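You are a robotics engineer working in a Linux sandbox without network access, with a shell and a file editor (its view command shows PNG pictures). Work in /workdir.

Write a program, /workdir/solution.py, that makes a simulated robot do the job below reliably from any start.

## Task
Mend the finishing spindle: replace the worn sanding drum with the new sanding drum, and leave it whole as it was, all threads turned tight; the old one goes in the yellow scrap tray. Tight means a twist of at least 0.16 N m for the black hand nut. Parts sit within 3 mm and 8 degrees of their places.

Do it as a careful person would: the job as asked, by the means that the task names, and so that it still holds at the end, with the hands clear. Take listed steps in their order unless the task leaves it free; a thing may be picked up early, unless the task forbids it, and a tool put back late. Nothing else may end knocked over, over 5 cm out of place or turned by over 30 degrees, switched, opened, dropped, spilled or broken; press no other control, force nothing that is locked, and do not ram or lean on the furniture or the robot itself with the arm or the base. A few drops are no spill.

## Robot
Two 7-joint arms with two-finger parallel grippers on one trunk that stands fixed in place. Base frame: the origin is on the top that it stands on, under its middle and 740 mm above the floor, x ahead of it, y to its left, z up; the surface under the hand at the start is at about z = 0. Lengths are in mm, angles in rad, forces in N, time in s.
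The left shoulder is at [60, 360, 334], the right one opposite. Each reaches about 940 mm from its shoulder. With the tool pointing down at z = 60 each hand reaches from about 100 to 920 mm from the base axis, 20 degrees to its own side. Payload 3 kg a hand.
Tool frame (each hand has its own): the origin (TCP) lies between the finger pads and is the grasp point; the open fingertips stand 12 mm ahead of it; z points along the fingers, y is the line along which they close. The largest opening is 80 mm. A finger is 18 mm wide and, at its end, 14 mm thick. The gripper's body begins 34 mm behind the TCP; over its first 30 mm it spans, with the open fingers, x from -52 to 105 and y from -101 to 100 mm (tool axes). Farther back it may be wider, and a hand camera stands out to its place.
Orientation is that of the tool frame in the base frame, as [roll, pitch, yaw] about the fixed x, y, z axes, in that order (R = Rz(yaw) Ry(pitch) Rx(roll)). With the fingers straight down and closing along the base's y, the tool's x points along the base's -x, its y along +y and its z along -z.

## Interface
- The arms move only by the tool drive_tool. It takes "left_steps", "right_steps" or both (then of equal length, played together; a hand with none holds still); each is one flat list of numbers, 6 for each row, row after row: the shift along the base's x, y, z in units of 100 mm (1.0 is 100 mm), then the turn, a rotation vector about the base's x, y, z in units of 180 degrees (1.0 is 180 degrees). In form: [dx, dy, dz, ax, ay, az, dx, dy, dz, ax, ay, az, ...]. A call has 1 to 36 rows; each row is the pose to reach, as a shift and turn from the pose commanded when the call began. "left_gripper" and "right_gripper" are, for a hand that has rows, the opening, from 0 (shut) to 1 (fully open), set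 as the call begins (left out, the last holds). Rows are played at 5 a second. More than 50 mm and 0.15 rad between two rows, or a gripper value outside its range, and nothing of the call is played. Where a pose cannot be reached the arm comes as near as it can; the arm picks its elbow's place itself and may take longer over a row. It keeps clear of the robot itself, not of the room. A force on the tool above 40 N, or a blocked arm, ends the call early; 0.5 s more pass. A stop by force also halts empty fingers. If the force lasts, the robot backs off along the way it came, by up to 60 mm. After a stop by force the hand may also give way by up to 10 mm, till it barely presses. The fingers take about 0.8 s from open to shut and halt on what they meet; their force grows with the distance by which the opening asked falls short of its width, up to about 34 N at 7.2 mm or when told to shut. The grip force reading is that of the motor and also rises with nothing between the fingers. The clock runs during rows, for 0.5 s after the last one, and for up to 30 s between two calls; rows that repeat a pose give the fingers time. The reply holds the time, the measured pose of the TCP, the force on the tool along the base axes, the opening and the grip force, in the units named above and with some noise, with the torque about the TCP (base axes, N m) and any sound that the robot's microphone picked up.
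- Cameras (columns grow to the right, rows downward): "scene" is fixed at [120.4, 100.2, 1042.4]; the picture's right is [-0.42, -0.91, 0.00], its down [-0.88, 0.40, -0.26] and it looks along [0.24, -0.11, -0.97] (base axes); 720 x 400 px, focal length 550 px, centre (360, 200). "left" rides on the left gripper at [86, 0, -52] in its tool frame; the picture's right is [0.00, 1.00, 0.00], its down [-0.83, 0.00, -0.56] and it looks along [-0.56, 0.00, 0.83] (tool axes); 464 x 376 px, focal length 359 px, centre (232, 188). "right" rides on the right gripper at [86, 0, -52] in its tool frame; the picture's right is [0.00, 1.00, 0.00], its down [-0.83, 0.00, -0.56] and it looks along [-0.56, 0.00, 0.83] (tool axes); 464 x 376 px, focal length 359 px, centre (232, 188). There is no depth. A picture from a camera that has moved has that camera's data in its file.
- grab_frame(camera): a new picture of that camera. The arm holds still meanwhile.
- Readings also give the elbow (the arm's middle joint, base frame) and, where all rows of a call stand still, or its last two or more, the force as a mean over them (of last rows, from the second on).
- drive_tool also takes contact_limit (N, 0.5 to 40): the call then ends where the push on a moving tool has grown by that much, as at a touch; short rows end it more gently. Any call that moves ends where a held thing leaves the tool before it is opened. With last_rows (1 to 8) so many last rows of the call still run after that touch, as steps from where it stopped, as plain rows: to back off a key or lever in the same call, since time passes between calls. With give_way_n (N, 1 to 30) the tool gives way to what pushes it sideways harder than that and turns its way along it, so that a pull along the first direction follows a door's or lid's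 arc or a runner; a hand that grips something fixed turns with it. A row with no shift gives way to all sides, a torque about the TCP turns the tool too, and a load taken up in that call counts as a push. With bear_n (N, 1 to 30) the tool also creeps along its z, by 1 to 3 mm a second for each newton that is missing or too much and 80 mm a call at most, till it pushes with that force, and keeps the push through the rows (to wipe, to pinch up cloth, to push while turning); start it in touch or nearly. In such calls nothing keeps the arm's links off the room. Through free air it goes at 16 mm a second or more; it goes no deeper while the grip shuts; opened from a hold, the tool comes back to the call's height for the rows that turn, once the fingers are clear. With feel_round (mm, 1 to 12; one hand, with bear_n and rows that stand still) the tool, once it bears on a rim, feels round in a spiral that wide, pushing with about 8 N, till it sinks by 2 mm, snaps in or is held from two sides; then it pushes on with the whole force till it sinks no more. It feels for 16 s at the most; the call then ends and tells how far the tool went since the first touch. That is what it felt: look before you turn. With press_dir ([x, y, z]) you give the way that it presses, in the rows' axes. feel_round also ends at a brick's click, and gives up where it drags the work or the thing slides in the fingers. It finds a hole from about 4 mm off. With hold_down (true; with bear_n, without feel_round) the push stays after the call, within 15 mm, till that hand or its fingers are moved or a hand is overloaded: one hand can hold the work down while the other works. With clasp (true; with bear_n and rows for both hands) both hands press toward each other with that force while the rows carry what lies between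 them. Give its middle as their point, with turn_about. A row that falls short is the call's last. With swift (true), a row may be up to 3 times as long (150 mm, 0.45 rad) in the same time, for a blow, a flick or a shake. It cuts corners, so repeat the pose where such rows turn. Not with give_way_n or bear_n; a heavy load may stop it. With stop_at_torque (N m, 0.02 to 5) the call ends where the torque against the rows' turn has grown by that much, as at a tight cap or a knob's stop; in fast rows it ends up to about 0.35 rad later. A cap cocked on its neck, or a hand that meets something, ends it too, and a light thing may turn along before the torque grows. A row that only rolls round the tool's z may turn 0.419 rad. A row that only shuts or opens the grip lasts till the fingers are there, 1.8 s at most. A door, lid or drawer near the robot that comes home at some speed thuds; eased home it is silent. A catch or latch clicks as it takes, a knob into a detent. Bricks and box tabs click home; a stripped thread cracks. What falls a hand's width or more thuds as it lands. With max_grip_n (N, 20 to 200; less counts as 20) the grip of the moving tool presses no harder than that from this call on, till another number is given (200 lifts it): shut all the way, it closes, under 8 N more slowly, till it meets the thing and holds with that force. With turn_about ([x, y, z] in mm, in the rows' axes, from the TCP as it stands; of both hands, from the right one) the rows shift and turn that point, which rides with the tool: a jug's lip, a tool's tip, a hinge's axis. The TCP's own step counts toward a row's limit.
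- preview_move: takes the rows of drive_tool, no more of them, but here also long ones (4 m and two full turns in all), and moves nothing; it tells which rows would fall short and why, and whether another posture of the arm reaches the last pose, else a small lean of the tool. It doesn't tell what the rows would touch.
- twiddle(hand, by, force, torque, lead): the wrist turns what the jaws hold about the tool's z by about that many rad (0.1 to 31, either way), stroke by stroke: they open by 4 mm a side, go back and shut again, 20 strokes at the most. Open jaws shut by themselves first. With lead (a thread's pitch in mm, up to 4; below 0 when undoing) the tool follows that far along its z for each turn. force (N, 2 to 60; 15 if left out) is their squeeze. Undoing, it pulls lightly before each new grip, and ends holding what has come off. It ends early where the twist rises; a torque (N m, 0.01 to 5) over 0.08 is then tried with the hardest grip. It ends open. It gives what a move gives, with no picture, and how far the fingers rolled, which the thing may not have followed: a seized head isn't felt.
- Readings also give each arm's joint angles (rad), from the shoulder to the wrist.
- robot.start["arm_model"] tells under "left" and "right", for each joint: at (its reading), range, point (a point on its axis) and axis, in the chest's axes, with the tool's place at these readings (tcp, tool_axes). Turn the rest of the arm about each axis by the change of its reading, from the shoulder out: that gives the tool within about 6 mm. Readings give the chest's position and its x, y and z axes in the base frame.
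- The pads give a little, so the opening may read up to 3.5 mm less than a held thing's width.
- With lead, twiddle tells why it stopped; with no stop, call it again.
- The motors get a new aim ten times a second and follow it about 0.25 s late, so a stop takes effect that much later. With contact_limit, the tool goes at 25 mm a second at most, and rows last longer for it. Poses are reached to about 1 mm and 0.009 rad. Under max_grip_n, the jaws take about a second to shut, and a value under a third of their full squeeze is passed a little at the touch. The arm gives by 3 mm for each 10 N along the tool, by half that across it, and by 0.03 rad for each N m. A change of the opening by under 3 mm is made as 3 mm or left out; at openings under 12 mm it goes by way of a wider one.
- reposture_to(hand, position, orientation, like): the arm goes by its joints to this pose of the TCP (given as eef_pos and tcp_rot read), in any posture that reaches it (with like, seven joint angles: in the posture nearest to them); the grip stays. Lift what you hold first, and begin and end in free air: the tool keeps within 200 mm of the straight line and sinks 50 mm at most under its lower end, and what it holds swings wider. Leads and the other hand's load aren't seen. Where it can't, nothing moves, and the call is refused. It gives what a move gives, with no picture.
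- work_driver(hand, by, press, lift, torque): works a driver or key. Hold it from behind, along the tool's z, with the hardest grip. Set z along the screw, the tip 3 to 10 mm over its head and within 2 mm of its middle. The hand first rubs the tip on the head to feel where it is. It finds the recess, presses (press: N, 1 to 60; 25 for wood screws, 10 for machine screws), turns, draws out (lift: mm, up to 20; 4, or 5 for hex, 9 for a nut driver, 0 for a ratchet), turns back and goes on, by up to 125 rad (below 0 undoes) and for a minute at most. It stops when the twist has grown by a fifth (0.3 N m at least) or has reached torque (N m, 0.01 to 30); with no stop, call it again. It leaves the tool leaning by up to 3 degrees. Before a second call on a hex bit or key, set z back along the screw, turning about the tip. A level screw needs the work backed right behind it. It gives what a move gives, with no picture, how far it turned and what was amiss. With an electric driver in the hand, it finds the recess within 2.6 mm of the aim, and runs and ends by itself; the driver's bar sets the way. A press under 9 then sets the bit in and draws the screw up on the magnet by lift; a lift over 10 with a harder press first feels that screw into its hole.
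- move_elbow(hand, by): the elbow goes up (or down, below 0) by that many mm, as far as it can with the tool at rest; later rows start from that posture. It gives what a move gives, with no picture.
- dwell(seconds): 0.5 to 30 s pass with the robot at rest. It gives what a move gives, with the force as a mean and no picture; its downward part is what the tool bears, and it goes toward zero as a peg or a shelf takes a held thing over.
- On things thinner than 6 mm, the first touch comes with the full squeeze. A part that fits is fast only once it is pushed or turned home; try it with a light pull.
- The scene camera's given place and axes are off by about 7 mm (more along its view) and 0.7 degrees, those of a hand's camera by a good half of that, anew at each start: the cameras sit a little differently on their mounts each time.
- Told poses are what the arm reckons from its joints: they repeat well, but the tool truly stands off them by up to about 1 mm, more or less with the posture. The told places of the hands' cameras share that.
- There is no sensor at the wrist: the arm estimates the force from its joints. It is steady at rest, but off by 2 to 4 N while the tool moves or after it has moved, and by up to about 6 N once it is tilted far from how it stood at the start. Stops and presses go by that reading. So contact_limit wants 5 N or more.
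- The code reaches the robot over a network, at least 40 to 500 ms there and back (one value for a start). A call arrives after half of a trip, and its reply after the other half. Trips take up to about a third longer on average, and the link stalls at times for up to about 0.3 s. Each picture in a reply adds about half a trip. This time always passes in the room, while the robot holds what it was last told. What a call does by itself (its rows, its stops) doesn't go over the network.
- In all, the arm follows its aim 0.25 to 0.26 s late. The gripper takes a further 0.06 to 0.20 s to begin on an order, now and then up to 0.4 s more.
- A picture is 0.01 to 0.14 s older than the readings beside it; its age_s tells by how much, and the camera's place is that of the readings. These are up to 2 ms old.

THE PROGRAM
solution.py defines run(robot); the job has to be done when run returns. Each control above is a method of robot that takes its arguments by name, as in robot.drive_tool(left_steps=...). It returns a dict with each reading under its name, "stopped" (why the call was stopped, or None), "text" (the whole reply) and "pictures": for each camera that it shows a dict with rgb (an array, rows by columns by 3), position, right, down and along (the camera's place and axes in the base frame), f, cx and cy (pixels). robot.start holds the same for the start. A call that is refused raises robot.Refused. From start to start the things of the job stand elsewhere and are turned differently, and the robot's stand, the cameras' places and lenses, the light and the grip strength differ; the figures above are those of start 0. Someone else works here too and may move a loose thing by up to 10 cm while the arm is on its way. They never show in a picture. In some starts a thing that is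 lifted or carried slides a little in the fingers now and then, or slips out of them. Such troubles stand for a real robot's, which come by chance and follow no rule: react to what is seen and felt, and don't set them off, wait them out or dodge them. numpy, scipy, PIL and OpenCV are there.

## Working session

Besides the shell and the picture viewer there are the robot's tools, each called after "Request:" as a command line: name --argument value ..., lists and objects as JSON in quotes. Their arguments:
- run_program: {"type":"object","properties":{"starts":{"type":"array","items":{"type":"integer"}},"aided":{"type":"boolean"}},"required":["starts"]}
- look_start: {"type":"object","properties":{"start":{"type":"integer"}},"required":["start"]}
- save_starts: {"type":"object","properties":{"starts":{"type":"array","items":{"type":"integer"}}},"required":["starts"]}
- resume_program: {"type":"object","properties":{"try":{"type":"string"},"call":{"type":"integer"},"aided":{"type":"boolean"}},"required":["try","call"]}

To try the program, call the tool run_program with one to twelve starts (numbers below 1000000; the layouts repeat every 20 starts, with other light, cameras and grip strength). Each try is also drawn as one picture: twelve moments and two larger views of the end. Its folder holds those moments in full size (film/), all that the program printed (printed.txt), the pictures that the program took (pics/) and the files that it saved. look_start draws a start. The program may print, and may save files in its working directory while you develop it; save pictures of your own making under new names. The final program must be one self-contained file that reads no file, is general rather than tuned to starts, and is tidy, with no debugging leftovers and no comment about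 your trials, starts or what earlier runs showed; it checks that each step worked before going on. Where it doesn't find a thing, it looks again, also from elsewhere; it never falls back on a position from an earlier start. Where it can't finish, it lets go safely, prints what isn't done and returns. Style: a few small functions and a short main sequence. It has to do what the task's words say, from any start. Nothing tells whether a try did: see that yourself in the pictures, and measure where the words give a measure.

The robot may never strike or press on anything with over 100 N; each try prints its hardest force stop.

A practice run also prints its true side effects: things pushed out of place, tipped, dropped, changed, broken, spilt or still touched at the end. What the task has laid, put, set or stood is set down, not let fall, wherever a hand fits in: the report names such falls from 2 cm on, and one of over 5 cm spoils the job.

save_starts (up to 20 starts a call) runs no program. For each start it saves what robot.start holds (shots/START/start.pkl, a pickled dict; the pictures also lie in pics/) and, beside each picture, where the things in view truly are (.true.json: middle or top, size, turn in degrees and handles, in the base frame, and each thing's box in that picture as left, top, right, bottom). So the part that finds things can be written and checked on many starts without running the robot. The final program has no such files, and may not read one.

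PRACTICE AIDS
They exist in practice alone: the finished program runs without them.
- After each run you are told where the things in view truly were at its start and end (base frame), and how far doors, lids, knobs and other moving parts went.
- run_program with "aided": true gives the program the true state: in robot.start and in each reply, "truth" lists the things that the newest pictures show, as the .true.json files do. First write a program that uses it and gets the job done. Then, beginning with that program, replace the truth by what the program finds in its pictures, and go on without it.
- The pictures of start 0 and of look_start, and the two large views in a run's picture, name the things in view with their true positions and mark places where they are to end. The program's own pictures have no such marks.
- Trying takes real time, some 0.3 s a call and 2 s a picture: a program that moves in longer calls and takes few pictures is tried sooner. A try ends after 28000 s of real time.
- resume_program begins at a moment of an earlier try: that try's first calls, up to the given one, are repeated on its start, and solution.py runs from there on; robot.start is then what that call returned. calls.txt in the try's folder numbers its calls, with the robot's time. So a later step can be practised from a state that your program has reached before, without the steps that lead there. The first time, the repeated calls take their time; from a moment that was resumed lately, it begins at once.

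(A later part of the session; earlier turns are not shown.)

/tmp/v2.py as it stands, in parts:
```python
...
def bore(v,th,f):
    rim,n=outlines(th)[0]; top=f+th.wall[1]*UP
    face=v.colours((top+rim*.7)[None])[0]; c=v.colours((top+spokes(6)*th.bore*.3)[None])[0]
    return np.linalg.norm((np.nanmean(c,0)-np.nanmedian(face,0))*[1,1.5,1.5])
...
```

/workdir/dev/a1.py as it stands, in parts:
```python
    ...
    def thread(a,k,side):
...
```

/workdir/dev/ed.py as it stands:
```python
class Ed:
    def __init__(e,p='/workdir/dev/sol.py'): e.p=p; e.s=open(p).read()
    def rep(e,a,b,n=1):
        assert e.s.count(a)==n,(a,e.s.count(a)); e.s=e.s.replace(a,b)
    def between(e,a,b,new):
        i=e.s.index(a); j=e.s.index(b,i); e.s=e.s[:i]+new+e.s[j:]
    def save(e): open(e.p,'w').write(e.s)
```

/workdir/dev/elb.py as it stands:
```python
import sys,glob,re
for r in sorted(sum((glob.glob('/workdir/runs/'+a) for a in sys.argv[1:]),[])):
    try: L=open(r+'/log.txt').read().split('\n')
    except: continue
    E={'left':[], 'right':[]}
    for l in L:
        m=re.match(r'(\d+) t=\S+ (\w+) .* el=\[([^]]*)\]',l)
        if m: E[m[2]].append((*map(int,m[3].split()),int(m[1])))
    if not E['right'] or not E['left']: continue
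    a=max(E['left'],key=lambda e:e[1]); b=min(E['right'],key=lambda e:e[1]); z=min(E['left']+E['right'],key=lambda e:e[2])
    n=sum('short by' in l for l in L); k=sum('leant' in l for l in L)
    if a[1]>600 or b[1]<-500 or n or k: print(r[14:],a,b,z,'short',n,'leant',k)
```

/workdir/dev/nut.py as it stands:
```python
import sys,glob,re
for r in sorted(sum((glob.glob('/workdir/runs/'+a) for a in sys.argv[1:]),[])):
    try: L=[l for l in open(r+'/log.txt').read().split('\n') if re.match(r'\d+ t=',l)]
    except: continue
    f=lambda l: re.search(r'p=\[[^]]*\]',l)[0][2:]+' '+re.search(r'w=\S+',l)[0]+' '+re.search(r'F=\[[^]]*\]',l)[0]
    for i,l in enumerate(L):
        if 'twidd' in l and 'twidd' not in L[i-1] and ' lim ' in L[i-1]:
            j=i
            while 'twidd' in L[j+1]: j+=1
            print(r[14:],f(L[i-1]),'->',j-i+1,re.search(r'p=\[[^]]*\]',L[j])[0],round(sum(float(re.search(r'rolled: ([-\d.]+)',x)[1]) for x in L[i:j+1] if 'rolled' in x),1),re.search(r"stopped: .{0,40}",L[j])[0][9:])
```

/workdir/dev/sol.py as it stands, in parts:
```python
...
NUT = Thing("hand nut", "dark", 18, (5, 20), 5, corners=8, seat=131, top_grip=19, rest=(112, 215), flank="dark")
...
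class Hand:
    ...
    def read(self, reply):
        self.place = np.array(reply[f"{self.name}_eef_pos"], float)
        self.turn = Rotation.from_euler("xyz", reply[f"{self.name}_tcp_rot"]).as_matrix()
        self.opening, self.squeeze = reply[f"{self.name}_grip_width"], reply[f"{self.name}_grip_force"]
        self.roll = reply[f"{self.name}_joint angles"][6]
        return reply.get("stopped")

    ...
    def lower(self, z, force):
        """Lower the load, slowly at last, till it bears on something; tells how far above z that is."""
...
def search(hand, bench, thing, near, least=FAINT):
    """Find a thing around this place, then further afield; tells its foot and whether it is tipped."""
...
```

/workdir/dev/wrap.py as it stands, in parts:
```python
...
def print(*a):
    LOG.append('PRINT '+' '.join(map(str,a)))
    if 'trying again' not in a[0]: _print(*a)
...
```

Request:
run_program --starts '[500,501,502,503,504,505,506,507,508,509,515,535]' --aided true

```text
start 500: the program ran to its end; ended at 1100 s after 410 calls; force stops 0; side effects: none; picture: runs/067_start500/film.png
truly, at the start (base frame, mm): new sanding drum middle [296.0, -122.0, 29.0], turned -14.0 degrees; brass spacer middle [370.0, 60.0, 79.0], turned -90.0 degrees; polishing brush wheel middle [370.0, 60.0, 104.0], turned -90.0 degrees; steel flange middle [370.0, 60.0, 126.0], turned -90.0 degrees; black hand nut middle [370.0, 60.0, 141.0], turned -90.0 degrees; worn sanding drum middle [370.0, 60.0, 55.0], turned -90.0 degrees; spindle leaflet middle [630.0, 60.0, 133.0], turned -90.0 degrees; orange buffing cloth middle [486.0, -369.0, 15.0], its own corners [[435.0, -349.0, 1.0], [372.0, -402.0, 12.0], [586.0, -337.0, 1.0], [544.0, -268.0, 1.0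]], 30% lying open; blue work t-shirt middle [482.0, 543.0, 44.0], its own corners (two of the hem, then the upper outer ends) [[388.0, 535.0, 4.0], [493.0, 561.0, 2.0], [401.0, 414.0, 12.0], [413.0, 602.0, 1.0]], the middle of its top edge [592.0, 511.0, 4.0], 12% lying open; yellow scrap tray middle [425.0, -115.0, 25.0], turned -90.0 degrees
truly, at the end (base frame, mm): new sanding drum middle [370.0, 60.0, 55.0], turned -15.0 degrees; brass spacer middle [370.0, 60.0, 79.0], turned -89.0 degrees; polishing brush wheel middle [370.0, 60.0, 104.0], turned -90.0 degrees; steel flange middle [370.0, 60.0, 126.0], turned -90.0 degrees; black hand nut middle [370.0, 60.0, 141.0], turned -92.0 degrees; worn sanding drum middle [428.0, -117.0, 33.0], turned -89.0 degrees; scrap tray top [425.0, -115.0, 16.0], turned -90.0 degrees; blue work t-shirt middle [482.0, 543.0, 44.0], its own corners (two of the hem, then the upper outer ends) [[388.0, 535.0, 4.0], [493.0, 561.0, 2.0], [401.0, 414.0, 12.0], [413.0, 602.0, 1.0]], the middle of its top edge [592.0, 511.0, 4.0], 12% lying open; orange buffing cloth middle [486.0, -369.0, 15.0], its own corners [[435.0, -349.0, 1.0], [372.0, -402.0, 12.0], [586.0, -337.0, 1.0], [544.0, -268.0, 1.0]], 30% lying open
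The new drum is fitted, the nut is tight and the worn drum is in the scrap tray.

start 501: the program ran to its end; ended at 1135 s after 426 calls; force stops 0; side effects: none; picture: runs/067_start501/film.png
truly, at the start (base frame, mm): new sanding drum middle [291.0, -114.0, 29.0], turned -99.0 degrees; brass spacer middle [370.0, 60.0, 79.0], turned -90.0 degrees; polishing brush wheel middle [370.0, 60.0, 104.0], turned -90.0 degrees; steel flange middle [370.0, 60.0, 126.0], turned -90.0 degrees; black hand nut middle [370.0, 60.0, 141.0], turned -90.0 degrees; worn sanding drum middle [370.0, 60.0, 55.0], turned -90.0 degrees; orange buffing cloth middle [486.0, -369.0, 15.0], its own corners [[435.0, -349.0, 1.0], [372.0, -402.0, 12.0], [586.0, -337.0, 1.0], [544.0, -268.0, 1.0]], 30% lying open; yellow scrap tray middle [425.0, -115.0, 25.0], turned -90.0 degrees; spindle leaflet middle [636.0, 65.0, 133.0], turned -92.0 degrees; spindle stand middle [370.0, 60.0, 77.0], turned -90.0 degrees
truly, at the end (base frame, mm): new sanding drum middle [370.0, 60.0, 55.0], turned -98.0 degrees; brass spacer middle [370.0, 60.0, 79.0], turned -87.0 degrees; polishing brush wheel middle [370.0, 60.0, 104.0], turned -90.0 degrees; steel flange middle [370.0, 60.0, 126.0], turned -91.0 degrees; black hand nut middle [370.0, 60.0, 141.0], turned -91.0 degrees; worn sanding drum middle [426.0, -117.0, 33.0], turned -89.0 degrees; scrap tray top [425.0, -115.0, 16.0], turned -90.0 degrees; blue work t-shirt middle [482.0, 543.0, 44.0], its own corners (two of the hem, then the upper outer ends) [[388.0, 535.0, 4.0], [492.0, 562.0, 2.0], [401.0, 414.0, 12.0], [413.0, 602.0, 1.0]], the middle of its top edge [592.0, 511.0, 4.0], 12% lying open; orange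 buffing cloth middle [486.0, -369.0, 15.0], its own corners [[435.0, -349.0, 1.0], [372.0, -402.0, 12.0], [586.0, -337.0, 1.0], [544.0, -268.0, 1.0]], 30% lying open
The new drum is fitted, the nut is tight and the worn drum is in the scrap tray.

start 502: the program ran to its end; ended at 1071 s after 417 calls; force stops 0; side effects: none; picture: runs/067_start502/film.png
truly, at the start (base frame, mm): new sanding drum middle [222.0, -72.0, 27.0], turned 106.0 degrees; polishing brush wheel middle [370.0, 110.0, 104.0], turned -90.0 degrees; steel flange middle [370.0, 110.0, 126.0], turned -90.0 degrees; black hand nut middle [370.0, 110.0, 141.0], turned -90.0 degrees; scrap tray top [425.0, -65.0, 16.0], turned -90.0 degrees; spindle leaflet middle [634.0, 56.0, 133.0], turned -92.0 degrees; orange buffing cloth middle [486.0, -319.0, 15.0], its own corners [[435.0, -299.0, 1.0], [372.0, -352.0, 12.0], [586.0, -287.0, 1.0], [544.0, -218.0, 1.0]], 30% lying open; yellow scrap tray middle [425.0, -65.0, 25.0], turned -90.0 degrees; blue work t-shirt middle [482.0, 593.0, 44.0], its own corners (two of the hem, then the upper outer ends) [[388.0, 585.0, 4.0], [492.0, 612.0, 2.0], [401.0, 464.0, 12.0], [413.0, 652.0, 1.0]], the middle of its top edge [592.0, 561.0, 4.0], 12% lying open
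truly, at the end (base frame, mm): polishing brush wheel middle [370.0, 111.0, 104.0], turned -90.0 degrees; steel flange middle [370.0, 111.0, 126.0], turned -91.0 degrees; black hand nut middle [370.0, 111.0, 141.0], turned -114.0 degrees; worn sanding drum middle [427.0, -66.0, 33.0], turned -89.0 degrees; scrap tray top [425.0, -65.0, 16.0], turned -90.0 degrees; blue work t-shirt middle [482.0, 593.0, 44.0], its own corners (two of the hem, then the upper outer ends) [[388.0, 585.0, 4.0], [492.0, 612.0, 2.0], [401.0, 464.0, 12.0], [413.0, 652.0, 1.0]], the middle of its top edge [592.0, 561.0, 4.0], 12% lying open; orange buffing cloth middle [486.0, -319.0, 15.0], its own corners [[435.0, -299.0, 1.0], [372.0, -352.0, 12.0], [586.0, -287.0, 1.0], [544.0, -218.0, 1.0]], 30% lying open
The new drum is fitted, the nut is tight and the worn drum is in the scrap tray.

start 503: the program ran to its end; ended at 1073 s after 408 calls; force stops 0; side effects: none; picture: runs/067_start503/film.png
truly, at the start (base frame, mm): new sanding drum middle [284.0, -148.0, 29.0], turned 69.0 degrees; brass spacer middle [370.0, 10.0, 79.0], turned -90.0 degrees; polishing brush wheel middle [370.0, 10.0, 104.0], turned -90.0 degrees; steel flange middle [370.0, 10.0, 126.0], turned -90.0 degrees; black hand nut middle [370.0, 10.0, 141.0], turned -90.0 degrees; worn sanding drum middle [370.0, 10.0, 55.0], turned -90.0 degrees; spindle leaflet middle [635.0, 10.0, 133.0], turned -91.0 degrees; orange buffing cloth middle [486.0, -419.0, 15.0], its own corners [[435.0, -399.0, 1.0], [372.0, -452.0, 12.0], [586.0, -387.0, 1.0], [544.0, -318.0, 1.0]], 30% lying open; yellow scrap tray middle [425.0, -165.0, 25.0], turned -90.0 degrees
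truly, at the end (base frame, mm): new sanding drum middle [370.0, 10.0, 55.0], turned 68.0 degrees; brass spacer middle [370.0, 10.0, 79.0], turned -87.0 degrees; polishing brush wheel middle [370.0, 10.0, 104.0], turned -90.0 degrees; steel flange middle [370.0, 10.0, 126.0], turned -89.0 degrees; black hand nut middle [370.0, 10.0, 141.0], turned -94.0 degrees; worn sanding drum middle [428.0, -166.0, 33.0], turned -89.0 degrees; scrap tray top [425.0, -165.0, 16.0], turned -90.0 degrees; blue work t-shirt middle [482.0, 493.0, 44.0], its own corners (two of the hem, then the upper outer ends) [[388.0, 485.0, 4.0], [492.0, 512.0, 2.0], [401.0, 364.0, 12.0], [413.0, 552.0, 1.0]], the middle of its top edge [592.0, 461.0, 4.0], 12% lying open; orange buffing cloth middle [486.0, -419.0, 15.0], its own corners [[435.0, -399.0, 1.0], [372.0, -452.0, 12.0], [586.0, -387.0, 1.0], [544.0, -318.0, 1.0]], 30% lying open
The new drum is fitted, the nut is tight and the worn drum is in the scrap tray.

start 504: the program ran to its end; ended at 1029 s after 414 calls; force stops 0; side effects: none; picture: runs/067_start504/film.png
truly, at the start (base frame, mm): new sanding drum middle [205.0, -120.0, 29.0], turned 142.0 degrees; polishing brush wheel middle [270.0, 10.0, 104.0], turned -90.0 degrees; steel flange middle [270.0, 10.0, 126.0], turned -90.0 degrees; black hand nut middle [270.0, 10.0, 141.0], turned -90.0 degrees; scrap tray top [325.0, -165.0, 16.0], turned -90.0 degrees; spindle leaflet middle [539.0, -6.0, 133.0], turned -90.0 degrees; spindle stand middle [270.0, 10.0, 77.0], turned -90.0 degrees; spindle board middle [270.0, 10.0, 6.0], turned -90.0 degrees
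truly, at the end (base frame, mm): polishing brush wheel middle [270.0, 11.0, 104.0], turned -90.0 degrees; steel flange middle [270.0, 10.0, 126.0], turned -90.0 degrees; black hand nut middle [270.0, 10.0, 141.0], turned -91.0 degrees; worn sanding drum middle [327.0, -166.0, 33.0], turned -90.0 degrees; scrap tray top [325.0, -165.0, 16.0], turned -90.0 degrees; blue work t-shirt middle [382.0, 493.0, 44.0], its own corners (two of the hem, then the upper outer ends) [[288.0, 485.0, 4.0], [393.0, 512.0, 2.0], [301.0, 364.0, 12.0], [313.0, 552.0, 1.0]], the middle of its top edge [492.0, 461.0, 4.0], 12% lying open; orange buffing cloth middle [386.0, -419.0, 15.0], its own corners [[335.0, -399.0, 1.0], [272.0, -452.0, 12.0], [486.0, -387.0, 1.0], [444.0, -318.0, 1.0]], 30% lying open
The new drum is fitted, the nut is tight and the worn drum is in the scrap tray.

start 505: the program ran to its end; ended at 1107 s after 454 calls; force stops 0; side effects: none; picture: runs/067_start505/film.png
truly, at the start (base frame, mm): new sanding drum middle [235.0, -125.0, 29.0], turned -90.0 degrees; polishing brush wheel middle [320.0, 10.0, 104.0], turned -90.0 degrees; steel flange middle [320.0, 10.0, 126.0], turned -90.0 degrees; black hand nut middle [320.0, 10.0, 141.0], turned -90.0 degrees; worn sanding drum middle [320.0, 10.0, 55.0], turned -90.0 degrees; scrap tray top [375.0, -165.0, 16.0], turned -90.0 degrees; spindle leaflet middle [583.0, 12.0, 133.0], turned -88.0 degrees; yellow scrap tray middle [375.0, -165.0, 25.0], turned -90.0 degrees; orange buffing cloth middle [436.0, -419.0, 15.0], its own corners [[385.0, -399.0, 1.0], [322.0, -452.0, 12.0], [536.0, -387.0, 1.0], [494.0, -318.0, 1.0]], 30% lying open; blue work t-shirt middle [432.0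, 493.0, 44.0], its own corners (two of the hem, then the upper outer ends) [[338.0, 485.0, 4.0], [442.0, 512.0, 2.0], [351.0, 364.0, 12.0], [363.0, 552.0, 1.0]], the middle of its top edge [542.0, 461.0, 4.0], 12% lying open; spindle stand middle [320.0, 10.0, 77.0], turned -90.0 degrees
truly, at the end (base frame, mm): new sanding drum middle [320.0, 10.0, 55.0], turned -88.0 degrees; polishing brush wheel middle [320.0, 10.0, 104.0], turned -90.0 degrees; steel flange middle [320.0, 10.0, 126.0], turned -90.0 degrees; black hand nut middle [320.0, 10.0, 141.0], turned -93.0 degrees; worn sanding drum middle [377.0, -165.0, 33.0], turned -89.0 degrees; scrap tray top [375.0, -165.0, 16.0], turned -90.0 degrees; orange buffing cloth middle [436.0, -419.0, 15.0], its own corners [[385.0, -399.0, 1.0], [322.0, -452.0, 12.0], [536.0, -387.0, 1.0], [494.0, -318.0, 1.0]], 30% lying open
The new drum is fitted, the nut is tight and the worn drum is in the scrap tray.

start 506: the program ran to its end; ended at 1083 s after 415 calls; force stops 0; side effects: none; picture: runs/067_start506/film.png
truly, at the start (base frame, mm): new sanding drum middle [248.0, -217.0, 29.0], turned -123.0 degrees; polishing brush wheel middle [370.0, -40.0, 104.0], turned -90.0 degrees; steel flange middle [370.0, -40.0, 126.0], turned -90.0 degrees; black hand nut middle [370.0, -40.0, 141.0], turned -90.0 degrees; scrap tray top [425.0, -215.0, 16.0], turned -90.0 degrees; spindle leaflet middle [628.0, -48.0, 133.0], turned -89.0 degrees; orange buffing cloth middle [486.0, -469.0, 15.0], its own corners [[435.0, -449.0, 1.0], [372.0, -502.0, 12.0], [586.0, -437.0, 1.0], [544.0, -368.0, 1.0]], 30% lying open; yellow scrap tray middle [425.0, -215.0, 25.0], turned -90.0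 degrees; blue work t-shirt middle [482.0, 443.0, 44.0], its own corners (two of the hem, then the upper outer ends) [[388.0, 435.0, 4.0], [493.0, 461.0, 2.0], [401.0, 314.0, 12.0], [413.0, 502.0, 1.0]], the middle of its top edge [592.0, 411.0, 4.0], 12% lying open
truly, at the end (base frame, mm): polishing brush wheel middle [367.0, -40.0, 104.0], turned -90.0 degrees; steel flange middle [367.0, -40.0, 126.0], turned -91.0 degrees; black hand nut middle [368.0, -40.0, 141.0], turned -94.0 degrees; worn sanding drum middle [427.0, -215.0, 33.0], turned -88.0 degrees; scrap tray top [425.0, -215.0, 16.0], turned -90.0 degrees; blue work t-shirt middle [482.0, 443.0, 44.0], its own corners (two of the hem, then the upper outer ends) [[388.0, 435.0, 4.0], [493.0, 461.0, 2.0], [401.0, 314.0, 12.0], [413.0, 502.0, 1.0]], the middle of its top edge [592.0, 411.0, 4.0], 12% lying open; orange buffing cloth middle [486.0, -469.0, 15.0], its own corners [[435.0, -449.0, 1.0], [372.0, -502.0, 12.0], [586.0, -437.0, 1.0], [544.0, -368.0, 1.0]], 30% lying open
The new drum is fitted, the nut is tight and the worn drum is in the scrap tray.

start 507: the program ran to its end; ended at 1062 s after 408 calls; force stops 0; side effects: none; picture: runs/067_start507/film.png
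truly, at the start (base frame, mm): new sanding drum middle [246.0, -122.0, 29.0], turned -86.0 degrees; polishing brush wheel middle [370.0, 60.0, 104.0], turned -90.0 degrees; steel flange middle [370.0, 60.0, 126.0], turned -90.0 degrees; black hand nut middle [370.0, 60.0, 141.0], turned -90.0 degrees; worn sanding drum middle [370.0, 60.0, 55.0], turned -90.0 degrees; spindle leaflet middle [634.0, 72.0, 133.0], turned -88.0 degrees; yellow scrap tray middle [425.0, -115.0, 25.0], turned -90.0 degrees; spindle stand middle [370.0, 60.0, 77.0], turned -90.0 degrees; orange buffing cloth middle [486.0, -369.0, 15.0], its own corners [[435.0, -349.0, 1.0], [372.0, -402.0, 12.0], [586.0, -337.0, 1.0], [544.0, -268.0, 1.0]], 30% lying open; blue work t-shirt middle [482.0, 543.0, 44.0], its own corners (two of the hem, then the upper outer ends) [[388.0, 535.0, 4.0], [493.0, 561.0, 2.0], [401.0, 414.0, 12.0], [413.0, 602.0, 1.0]], the middle of its top edge [592.0, 511.0, 4.0], 12% lying open; spindle board middle [370.0, 60.0, 6.0], turned -90.0 degrees
truly, at the end (base frame, mm): new sanding drum middle [370.0, 60.0, 55.0], turned -85.0 degrees; polishing brush wheel middle [370.0, 60.0, 104.0], turned -90.0 degrees; steel flange middle [371.0, 60.0, 126.0], turned -88.0 degrees; black hand nut middle [370.0, 60.0, 141.0], turned -92.0 degrees; worn sanding drum middle [426.0, -116.0, 33.0], turned -90.0 degrees; scrap tray top [425.0, -115.0, 16.0], turned -90.0 degrees; orange buffing cloth middle [486.0, -369.0, 15.0], its own corners [[435.0, -349.0, 1.0], [372.0, -402.0, 12.0], [586.0, -337.0, 1.0], [544.0, -268.0, 1.0]], 30% lying open
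The new drum is fitted, the nut is tight and the worn drum is in the scrap tray.

start 508: the program ran to its end; ended at 1075 s after 433 calls; force stops 0; side effects: none; picture: runs/067_start508/film.png
truly, at the start (base frame, mm): new sanding drum middle [301.0, 10.0, 29.0], turned 50.0 degrees; brass spacer middle [370.0, 160.0, 79.0], turned -90.0 degrees; polishing brush wheel middle [370.0, 160.0, 104.0], turned -90.0 degrees; steel flange middle [370.0, 160.0, 126.0], turned -90.0 degrees; black hand nut middle [370.0, 160.0, 141.0], turned -90.0 degrees; worn sanding drum middle [370.0, 160.0, 55.0], turned -90.0 degrees; blue work t-shirt middle [482.0, 643.0, 44.0], its own corners (two of the hem, then the upper outer ends) [[388.0, 635.0, 4.0], [492.0, 662.0, 2.0], [401.0, 514.0, 12.0], [413.0, 702.0, 1.0]], the middle of its top edge [592.0, 611.0, 4.0], 12% lying open; yellow scrap tray middle [425.0, -15.0, 25.0], turned -90.0 degrees; spindle leaflet middle [628.0, 220.0, 133.0], turned -91.0 degrees; orange buffing cloth middle [486.0, -269.0, 15.0], its own corners [[435.0, -249.0, 1.0], [372.0, -302.0, 12.0], [586.0, -237.0, 1.0], [544.0, -168.0, 1.0]], 30% lying open; spindle stand middle [370.0, 160.0, 77.0], turned -90.0 degrees; spindle board middle [370.0, 160.0, 6.0], turned -90.0 degrees
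truly, at the end (base frame, mm): new sanding drum middle [370.0, 160.0, 55.0], turned 50.0 degrees; brass spacer middle [370.0, 160.0, 79.0], turned -78.0 degrees; polishing brush wheel middle [370.0, 160.0, 104.0], turned -88.0 degrees; steel flange middle [370.0, 160.0, 126.0], turned -90.0 degrees; black hand nut middle [370.0, 160.0, 141.0], turned -97.0 degrees; worn sanding drum middle [427.0, -16.0, 33.0], turned -89.0 degrees; scrap tray top [425.0, -15.0, 16.0], turned -90.0 degrees; blue work t-shirt middle [482.0, 643.0, 44.0], its own corners (two of the hem, then the upper outer ends) [[388.0, 635.0, 4.0], [492.0, 662.0, 2.0], [401.0, 514.0, 12.0], [413.0, 702.0, 1.0]], the middle of its top edge [592.0, 611.0, 4.0], 12% lying open; orange buffing cloth middle [486.0, -269.0, 15.0], its own corners [[435.0, -249.0, 1.0], [372.0, -302.0, 12.0], [586.0, -237.0, 1.0], [544.0, -168.0, 1.0]], 30% lying open
The new drum is fitted, the nut is tight and the worn drum is in the scrap tray.

start 509: the program ran to its end; ended at 1053 s after 419 calls; force stops 0; side effects: none; picture: runs/067_start509/film.png
truly, at the start (base frame, mm): new sanding drum middle [307.0, -75.0, 29.0], turned 18.0 degrees; polishing brush wheel middle [370.0, 60.0, 104.0], turned -90.0 degrees; steel flange middle [370.0, 60.0, 126.0], turned -90.0 degrees; black hand nut middle [370.0, 60.0, 141.0], turned -90.0 degrees; scrap tray top [425.0, -115.0, 16.0], turned -90.0 degrees; spindle leaflet middle [627.0, 82.0, 133.0], turned -90.0 degrees; yellow scrap tray middle [425.0, -115.0, 25.0], turned -90.0 degrees; orange buffing cloth middle [486.0, -369.0, 15.0], its own corners [[435.0, -349.0, 1.0], [372.0, -402.0, 12.0], [586.0, -337.0, 1.0], [544.0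, -268.0, 1.0]], 30% lying open
truly, at the end (base frame, mm): polishing brush wheel middle [369.0, 63.0, 104.0], turned -91.0 degrees; steel flange middle [369.0, 63.0, 126.0], turned -91.0 degrees; black hand nut middle [369.0, 63.0, 141.0], turned -91.0 degrees; worn sanding drum middle [427.0, -116.0, 33.0], turned -89.0 degrees; scrap tray top [425.0, -115.0, 16.0], turned -90.0 degrees; blue work t-shirt middle [482.0, 543.0, 44.0], its own corners (two of the hem, then the upper outer ends) [[388.0, 535.0, 4.0], [492.0, 562.0, 2.0], [401.0, 414.0, 12.0], [413.0, 602.0, 1.0]], the middle of its top edge [592.0, 511.0, 4.0], 12% lying open; orange buffing cloth middle [486.0, -369.0, 15.0], its own corners [[435.0, -349.0, 1.0], [372.0, -402.0, 12.0], [586.0, -337.0, 1.0], [544.0, -268.0, 1.0]], 30% lying open
The new drum is fitted, the nut is tight and the worn drum is in the scrap tray.

start 515: the program ran to its end; ended at 1135 s after 459 calls; force stops 0; side effects: none; picture: runs/067_start515/film.png
truly, at the start (base frame, mm): new sanding drum middle [183.0, -25.0, 29.0], turned 53.0 degrees; polishing brush wheel middle [320.0, 160.0, 104.0], turned -90.0 degrees; steel flange middle [320.0, 160.0, 126.0], turned -90.0 degrees; black hand nut middle [320.0, 160.0, 141.0], turned -90.0 degrees; worn sanding drum middle [320.0, 160.0, 55.0], turned -90.0 degrees; scrap tray top [375.0, -15.0, 16.0], turned -90.0 degrees; spindle leaflet middle [584.0, 169.0, 133.0], turned -92.0 degrees; yellow scrap tray middle [375.0, -15.0, 25.0], turned -90.0 degrees; spindle stand middle [320.0, 160.0, 77.0], turned -90.0 degrees; spindle board middle [320.0, 160.0, 6.0], turned -90.0 degrees; blue work t-shirt middle [432.0, 643.0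, 44.0], its own corners (two of the hem, then the upper outer ends) [[338.0, 635.0, 4.0], [443.0, 661.0, 2.0], [351.0, 514.0, 12.0], [363.0, 702.0, 1.0]], the middle of its top edge [542.0, 611.0, 4.0], 12% lying open; orange buffing cloth middle [436.0, -269.0, 15.0], its own corners [[385.0, -249.0, 1.0], [322.0, -302.0, 12.0], [536.0, -237.0, 1.0], [494.0, -168.0, 1.0]], 30% lying open
truly, at the end (base frame, mm): new sanding drum middle [320.0, 160.0, 55.0], turned 34.0 degrees; polishing brush wheel middle [320.0, 160.0, 104.0], turned -90.0 degrees; steel flange middle [320.0, 160.0, 126.0], turned -90.0 degrees; black hand nut middle [320.0, 160.0, 141.0], turned -93.0 degrees; worn sanding drum middle [377.0, -16.0, 33.0], turned -89.0 degrees; scrap tray top [375.0, -15.0, 16.0], turned -90.0 degrees; orange buffing cloth middle [436.0, -269.0, 15.0], its own corners [[385.0, -249.0, 1.0], [322.0, -302.0, 12.0], [536.0, -237.0, 1.0], [494.0, -168.0, 1.0]], 30% lying open
The new drum is fitted, the nut is tight and the worn drum is in the scrap tray.

start 535: the program ran to its end; ended at 1386 s after 517 calls; force stops 0; side effects: none; picture: runs/067_start535/film.png
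truly, at the start (base frame, mm): new sanding drum middle [183.0, -25.0, 29.0], turned 53.0 degrees; polishing brush wheel middle [320.0, 160.0, 104.0], turned -90.0 degrees; steel flange middle [320.0, 160.0, 126.0], turned -90.0 degrees; black hand nut middle [320.0, 160.0, 141.0], turned -90.0 degrees; worn sanding drum middle [320.0, 160.0, 55.0], turned -90.0 degrees; scrap tray top [375.0, -15.0, 16.0], turned -90.0 degrees; spindle leaflet middle [584.0, 169.0, 133.0], turned -92.0 degrees; blue work t-shirt middle [432.0, 643.0, 44.0], its own corners (two of the hem, then the upper outer ends) [[338.0, 635.0, 4.0], [443.0, 661.0, 2.0], [351.0, 514.0, 12.0], [363.0, 702.0, 1.0]], the middle of its top edge [542.0, 611.0, 4.0], 12% lying open; yellow scrap tray middle [375.0, -15.0, 25.0], turned -90.0 degrees; spindle stand middle [320.0, 160.0, 77.0], turned -90.0 degrees
truly, at the end (base frame, mm): worn sanding drum middle [377.0, -17.0, 33.0], turned -86.0 degrees; scrap tray top [375.0, -15.0, 16.0], turned -90.0 degrees; orange buffing cloth middle [436.0, -269.0, 15.0], its own corners [[385.0, -249.0, 1.0], [322.0, -302.0, 12.0], [536.0, -237.0, 1.0], [494.0, -168.0, 1.0]], 30% lying open
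The new drum is fitted, the nut is tight and the worn drum is in the scrap tray.
```

```bash
cd /workdir; python3 dev/nut.py '067*'; python3 dev/elb.py '067*'; grep -H PRINT runs/067*/log.txt | grep -v "is fitted" | cut -c6-120; grep -h "went since" runs/067*/log.txt | sed -E 's/.* p=(\[[^]]*\]) w=(\S+).*first touch: (\[[^]]*\]).*hand\): (.{30}).*/\1 \2 \3 \4/'; grep twidd runs/067_start535/log.txt | sed -E 's/ F=\[[^]]*\]//' | cut -c1-240
```

```text
067_start500 [372.1, 59.8, 157.9] w=37.4 F=[0.7, 1.6, 0.7] -> 3 p=[371.1, 59.8, 146.6] 37.8 the twist at the wrist rose to the torqu
067_start501 [371.7, 59.7, 158.9] w=37.4 F=[0.0, 0.1, 1.5] -> 3 p=[370.5, 60.0, 147.2] 37.9 the twist at the wrist rose to the torqu
067_start502 [370.6, 110.7, 158.3] w=34.8 F=[-0.2, -0.6, 1.7] -> 3 p=[369.0, 110.4, 146.9] 37.7 the twist at the wrist rose to the torqu
067_start503 [372.1, 9.5, 158.1] w=37.2 F=[-0.5, 0.7, 2.1] -> 3 p=[369.8, 9.5, 147.7] 37.8 the twist at the wrist rose to the torqu
067_start504 [271.1, 10.1, 158.7] w=37.2 F=[0.4, -0.1, -1.4] -> 3 p=[270.4, 10.3, 149.4] 37.8 the twist at the wrist rose to the torqu
067_start505 [320.8, 10.3, 158.3] w=37.4 F=[0.8, 0.4, 1.2] -> 3 p=[320.2, 10.2, 148.1] 37.8 the twist at the wrist rose to the torqu
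067_start506 [369.6, -40.6, 158.7] w=37.3 F=[3.0, 0.5, -0.9] -> 3 p=[368.2, -40.5, 148.8] 37.9 the twist at the wrist rose to the torqu
067_start507 [371.3, 60.5, 159.1] w=37.2 F=[1.3, 0.5, 0.9] -> 3 p=[370.6, 60.6, 148.0] 37.9 the twist at the wrist rose to the torqu
067_start508 [371.0, 160.0, 158.6] w=37.2 F=[-1.3, -0.3, 0.5] -> 3 p=[370.0, 159.8, 151.0] 37.4 the twist at the wrist rose to the torqu
067_start509 [369.5, 62.3, 158.5] w=37.4 F=[-0.7, 0.5, -0.1] -> 3 p=[369.7, 62.3, 147.6] 37.8 the twist at the wrist rose to the torqu
067_start515 [320.6, 159.7, 158.8] w=37.1 F=[-0.9, -1.2, 2.8] -> 3 p=[319.6, 159.6, 148.8] 37.8 the twist at the wrist rose to the torqu
067_start535 [320.7, 159.8, 159.0] w=34.6 F=[1.4, -0.4, 0.0] -> 3 p=[319.2, 159.2, 147.4] 37.8 the twist at the wrist rose to the torqu
067_start501/log.txt:PRINT flange: it slipped out of the fingers; trying again
067_start505/log.txt:PRINT hand nut: the fingers missed it; trying again
067_start508/log.txt:PRINT spacer: it slipped out of the fingers; trying again
067_start515/log.txt:PRINT spacer: it slipped out of the fingers; trying again
067_start535/log.txt:PRINT worn drum: it slipped out of the fingers; trying again
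067_start535/log.txt:PRINT hand nut: it slipped out of the fingers; trying again
067_start535/log.txt:PRINT hand nut: it slipped out of the fingers; trying again
[372.1, 59.8, 157.9] 37.4 [-0.1, 0.0, 0.0] it sank and bears again, or is
[371.7, 59.7, 158.9] 37.4 [-0.1, 0.0, 0.0] it sank and bears again, or is
[370.6, 110.7, 158.3] 34.8 [-0.5, 0.9, -0.1] it sank and bears again, or is
[372.1, 9.5, 158.1] 37.2 [-0.1, 0.0, 0.0] it sank and bears again, or is
[271.1, 10.1, 158.7] 37.2 [0.0, 0.0, 0.0] it sank and bears again, or is
[320.8, 10.3, 158.2] 37.3 [0.0, 0.0, 0.0] it sank and bears again, or is
[369.9, -39.7, 124.5] 41.4 [-1.4, 0.3, -22.2] it sank and bears again, or is
386 t=884.8 left drive p=[369.6, -40.6, 158.6] w=37.3 gf=29.3 F=[3.1, 4.0, 8.6] q=[ 0.6  0.2  0.3  2.4 -0.1  0.6  1. ] el=[153 268 633]  ['the left tool went since the first touch: [-1.4, -0.2, -0.4]']
[371.3, 60.5, 159.1] 37.2 [-0.1, 0.0, 0.0] it sank and bears again, or is
[371.0, 160.0, 158.6] 37.2 [0.1, 0.0, -0.1] it sank and bears again, or is
389 t=847.3 left drive p=[369.5, 62.2, 158.5] w=37.4 gf=28.9 F=[2.2, 11.6, 10.4] q=[ 0.5 -0.   0.3  2.6  0.   0.5  0.8] el=[111 308 652]  ['the left tool went since the first touch: [-1.0, 2.5, -0.4]']
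[320.6, 159.7, 158.8] 37.1 [0.0, 0.0, 0.0] it sank and bears again, or is
[320.7, 159.8, 159.0] 34.6 [0.0, 0.0, 0.0] it sank and bears again, or is
43 t=127.0 left twidd p=[320.0, 159.6, 153.0] w=57.4 gf=0.0 q=[ 0.  -0.4  0.8  2.9  0.5  0.5  2.1] el=[ -4 304 649]  ['fingers rolled: -14.312', 'strokes: 6']
44 t=190.4 left twidd p=[319.9, 160.1, 156.2] w=57.4 gf=0.1 q=[ 0.1 -0.4  0.7  2.9  0.5  0.5  2.1] el=[ -4 309 650]  ['fingers rolled: -12.566', 'strokes: 5']
45 t=252.2 left twidd p=[319.7, 159.9, 163.6] w=37.2 gf=18.5 q=[-0.  -0.5  0.8  2.9  0.6  0.6  2. ] el=[-26 296 643]  ['fingers rolled: -12.566', 'strokes: 5', 'stopped: it has come off its thread and is still held']
490 t=1246.1 left twidd p=[319.8, 160.1, 153.5] w=54.0 gf=0.1 q=[ 1.2 -0.4 -0.6  2.9 -0.4  0.5 -3.3] el=[ 88 422 653]  ['fingers rolled: 20.001', 'strokes: 7']
491 t=1313.8 left twidd p=[319.9, 159.9, 148.1] w=54.0 gf=0.1 q=[ 1.3 -0.4 -0.8  2.9 -0.5  0.5 -3.7] el=[100 426 651]  ['fingers rolled: 16.057', 'strokes: 6']
492 t=1339.9 left twidd p=[319.2, 159.2, 147.4] w=53.2 gf=0.1 q=[ 0.9 -0.3 -0.3  3.  -0.2  0.5 -1.6] el=[ 70 384 660]  ['fingers rolled: 1.745', 'strokes: 3', 'stopped: the twist at the wrist rose to the torque asked for']
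```

View /workdir/runs/067_start535/film.png

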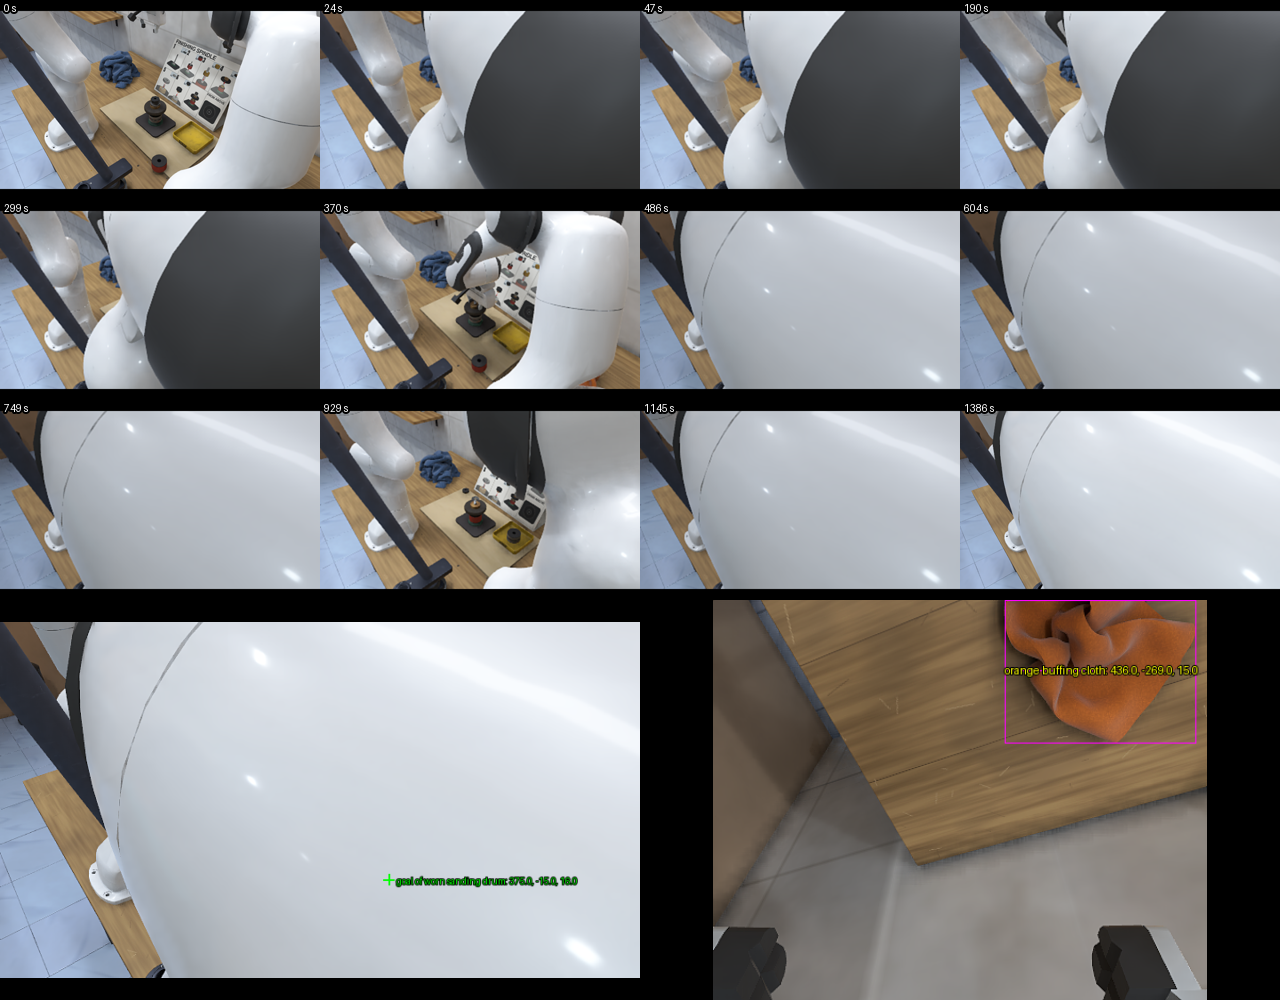

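```bash
cd /workdir && cat > /tmp/t.py <<'EOF'
import sys,glob,re
import numpy as np
R=[]
for r in sorted(glob.glob('/workdir/runs/04[3-9]*')+glob.glob('/workdir/runs/0[56]*')):
    try: L=[l for l in open(r+'/log.txt').read().split('\n') if re.match(r'\d+ t=',l)]
    except: continue
    P=[eval(re.search(r'p=(\[[^]]*\])',l)[1]) for l in L]; W=[float(re.search(r'w=(\S+)',l)[1]) for l in L]
    for i,l in enumerate(L):
        if 'twidd' in l and 'twidd' not in L[i-1] and ' lim ' in L[i-1]:
            j=i-1
            while W[j-1]<40: j-=1
            k=[k for k in range(j,i) if 150<P[k][2]<163]
            R.append((P[k[0]][2],P[i-1][2],P[j][2],P[j-1][2])); print(r[14:],P[j-1][2],P[j][2],[P[x][2] for x in k],round(P[i-1][2]-P[j][2],1))
R=np.array(R); print(R.mean(0),R.std(0),(R[:,1]-R[:,2]).std())
EOF
python3 /tmp/t.py; grep -B8 -A12 "went since" runs/067_start506/log.txt | sed -E 's/ q=.*el=\[[^]]*\]//; s/t=\S+ //' | cut -c1-150 | head -24;  grep -B9 -A3 "fingers missed" runs/067_start505/log.txt | sed -E 's/ q=.*el=\[[^]]*\]//; s/t=\S+ //' | cut -c1-150
```

```text
043_start206 31.3 31.3 [159.8] 128.5
043_start208 31.0 30.9 [158.6] 127.7
043_start212 30.9 30.7 [158.6] 127.9
044_start215 30.5 31.3 [159.1] 127.8
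047_start308 31.0 30.8 [159.0] 128.2
047_start311 30.5 30.7 [158.0] 127.3
047_start312 30.9 30.8 [158.2] 127.4
047_start314 30.6 30.6 [158.4] 127.8
047_start315 30.5 30.4 [158.1] 127.7
047_start316 31.2 31.2 [158.9] 127.7
047_start318 31.0 31.0 [158.8] 127.8
047_start319 31.0 31.0 [158.7] 127.7
049_start1006 30.7 30.8 [158.5] 127.7
049_start1007 31.5 31.4 [159.5] 128.1
049_start1008 31.2 31.1 [158.6] 127.5
051_start400 31.9 31.9 [159.3] 127.4
055_start444 30.3 30.3 [157.9] 127.6
055_start448 31.0 30.7 [160.5] 129.8
055_start452 31.4 31.3 [158.7] 127.4
056_start460 30.5 30.7 [160.7] 130.0
056_start460 31.0 30.9 [158.7] 127.8
056_start464 31.8 31.7 [159.2] 127.5
056_start475 30.7 30.6 [159.1] 128.5
057_start488 31.5 31.4 [159.0] 127.6
057_start492 31.5 31.5 [159.1] 127.6
057_start497 30.9 30.8 [158.7] 127.9
067_start500 30.2 30.2 [157.9, 157.9, 157.9] 127.7
067_start501 31.6 31.3 [158.9, 158.9, 158.9] 127.6
067_start502 31.1 31.1 [158.3, 158.3, 158.3] 127.2
067_start503 30.4 30.4 [158.1, 158.1, 158.1] 127.7
067_start504 31.0 31.0 [158.7, 158.7, 158.7] 127.7
067_start505 31.0 30.9 [158.3, 158.2, 158.3] 127.4
067_start506 31.4 30.9 [159.4, 158.6, 158.7] 127.8
067_start507 31.4 31.3 [159.1, 159.1, 159.1] 127.8
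067_start508 31.3 31.2 [158.7, 158.6, 158.6] 127.4
067_start509 31.1 31.0 [158.9, 158.5, 158.5] 127.5
067_start515 31.4 31.2 [158.8, 158.8, 158.8] 127.6
067_start535 31.2 31.3 [159.0, 159.0, 159.0] 127.7
[158.83684211 158.80526316  30.98947368  31.03684211] [0.60149859 0.59733944 0.37260779 0.40808994] 0.5631333000040116
316 right drive p=[252.0, 80.5, 51.0] w=62.3 gf=0.1 F=[3.0, 0.3, -0.6] lim 
317 right drive p=[252.1, 80.5, 51.0] w=41.4 gf=29.6 F=[2.9, 0.1, -0.4]  
318 right drive p=[251.8, 79.7, 200.2] w=41.4 gf=29.8 F=[2.5, -0.9, -1.3]  
319 right drive p=[371.0, -40.3, 199.8] w=41.4 gf=30.5 F=[2.6, 0.2, -2.0]  
320 right drive p=[372.1, -40.0, 200.4] w=41.4 gf=30.0 F=[1.6, 0.5, -0.7]  
321 right drive p=[371.3, -40.2, 148.6] w=41.4 gf=30.0 F=[1.5, -0.3, -0.5] lim 
322 right drive p=[371.2, -40.1, 147.7] w=41.4 gf=29.9 F=[1.9, 0.7, -0.3] lim 
323 right drive p=[371.1, -40.3, 147.0] w=41.4 gf=29.9 F=[0.8, -1.2, -1.7] lim 
324 right drive p=[369.9, -39.7, 124.5] w=41.4 gf=30.1 F=[1.2, 0.7, 0.8]  ['the right tool went since the first touch: [-1.4, 0.3, -22.2]', 'stopped i
325 right drive p=[370.1, -39.6, 124.4] w=41.4 gf=30.5 F=[2.0, 0.2, 2.8] lim 
326 right drive p=[370.1, -39.6, 124.4] w=62.3 gf=0.2 F=[2.4, 1.0, 0.5]  
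327 right drive p=[371.3, -40.6, 183.2] w=62.3 gf=0.0 F=[1.1, -0.2, -1.9] lim 
  SEE #43 near brush wheel like 0.93 at [370.3 -39.9  86. ] err [0.3 0.1] true ([370.0, -40.0, 104.0], 0)
329 right drive p=[371.2, -40.7, 199.5] w=62.3 gf=0.1 F=[2.3, -1.0, -1.9]  
330 right drive p=[399.7, -40.9, 380.7] w=62.3 gf=0.0 F=[1.0, 0.5, -1.5]  
331 right drive p=[400.7, -40.5, 379.6] w=62.3 gf=0.0 F=[0.0, 0.2, -1.8]  
332 right repos p=[400.7, -40.5, 379.6] w=62.3 gf=0.1 F=[0.0, 0.3, -1.7]  
333 right drive p=[400.6, -227.0, 379.3] w=62.3 gf=0.2 F=[1.8, 1.4, 1.2]  
334 right repos p=[400.6, -226.8, 379.3] w=62.3 gf=0.0 F=[1.8, 1.0, 1.4]  
335 right drive p=[400.2, -413.4, 379.9] w=62.3 gf=0.1 F=[2.0, -0.4, -2.2]  
336 right repos p=[400.2, -413.5, 380.1] w=62.3 gf=0.1 F=[1.9, -0.8, -1.0]  
--
378 left drive p=[482.8, 174.9, 31.3] w=56.4 gf=0.0 F=[0.7, 0.3, 1.2] lim 
379 left drive p=[482.3, 174.8, 31.4] w=56.4 gf=0.1 F=[-0.1, -0.7, 0.9] lim 
  SEE #49 near flange like 0.94 at [321.2  11.  122. ] err [1.2 1. ] true ([320.0, 10.0, 126.0], 0)
369 left drive p=[321.5, 11.0, 199.7] w=56.3 gf=0.0 F=[0.5, -0.1, -0.2]  
370 left drive p=[433.6, 226.0, 200.0] w=56.3 gf=0.1 F=[-0.5, -0.3, 0.6]  
371 left drive p=[433.1, 226.4, 89.0] w=56.3 gf=0.0 F=[0.9, -0.8, 0.8] lim 
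  SEE #50 near hand nut like 1.00 at [433.3 226.5  12. ] err [1.3 0.5] true ([432.0, 226.0, 22.0], 0)
373 left drive p=[433.0, 226.3, 89.1] w=56.3 gf=0.0 F=[0.9, -0.6, 0.8] lim 
374 left drive p=[433.4, 226.6, 30.4] w=56.3 gf=0.0 F=[-0.4, -0.2, 1.4] lim 
375 left drive p=[433.2, 226.7, 31.4] w=56.3 gf=0.0 F=[-0.2, -0.6, 1.1] lim 
376 left drive p=[433.1, 226.7, 31.2] w=0.0 gf=27.8 F=[-0.3, -0.7, 1.1]  
PRINT hand nut: the fingers missed it; trying again
377 left drive p=[433.1, 226.7, 31.2] w=56.0 gf=0.1 F=[-0.3, -0.7, 1.2]  
378 left drive p=[433.5, 226.7, 200.6] w=56.0 gf=0.1 F=[0.2, 1.2, 0.6]  
379 left drive p=[433.6, 226.5, 200.4] w=56.0 gf=0.1 F=[-0.3, 1.3, 0.6]  
```

```bash
cd /workdir && cat > /tmp/e.py <<'EOF'
import sys; sys.path.insert(0,'/workdir/dev')
from ed import Ed
e=Ed()
e.rep('''    """Lower the load over the shaft; feel round for the bore if it catches on the way, and for the nut's thread."""''',
'''    """Lower the load over the shaft; if it catches on the way, feel round for the bore."""''')
e.rep('''    force = 7 if part is NUT else 10
    gap = hand.lower(place[2], force)
    if gap > 12 or part is NUT:
''','''    force, caught = (7, 0.7) if part is NUT else (10, 12)
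    gap = hand.lower(place[2], force)
    if gap > caught:
''')
e.save()
EOF
python3 /tmp/e.py; cp dev/sol.py solution.py; cp dev/sol.py dev/sol_v068.py; sed -n '/^def screw_tight/,/^def seize/p;/^def slide_on/,/^def scrap/p' solution.py
```

```text
def screw_tight(hand, bench):
    """The nut is home only if the twist rises after it has run down the whole thread."""
    hand.load, start = None, hand.place[2]
    tight = "twist" in hand.twiddle(1, TIGHT)
    z = THREAD_Z - (start - hand.place[2])
    if not tight or z > NUT.seat + 2.5:
        bench.note(NUT, at_height(bench.axis, np.clip(z, NUT.seat, THREAD_Z - PITCH)))
        raise Setback("it did not draw tight on its seat")
    bench.note(NUT, at_height(bench.axis, NUT.seat))


def seize(hand, part, foot, turn, slack=0):
def slide_on(hand, bench):
    """Lower the load over the shaft; if it catches on the way, feel round for the bore."""
    part, foot = hand.load, bench.mouth(hand.load)
    turn = stance(hand, bench, part, foot, hand.dip)
    place = foot + grasp(part, turn)
    hand.travel(at_height(place, CRUISE_Z), turn)
    force, caught = (7, 0.7) if part is NUT else (10, 12)
    gap = hand.lower(place[2], force)
    if gap > caught:
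        hand.drive(np.zeros(12), bear_n=8, feel_round=3, press_dir=[0, 0, -1])
        gap = hand.lower(place[2], force)
    if not -4 < gap < 12:
        raise Setback("it did not go down onto its seat")
    bench.note(part, foot)
    if part is NUT:
        screw_tight(hand, bench)
    hand.grip(opening_for(part))
    sight(hand, bench, part, hand.dip)


def scrap(hand, bench):
```

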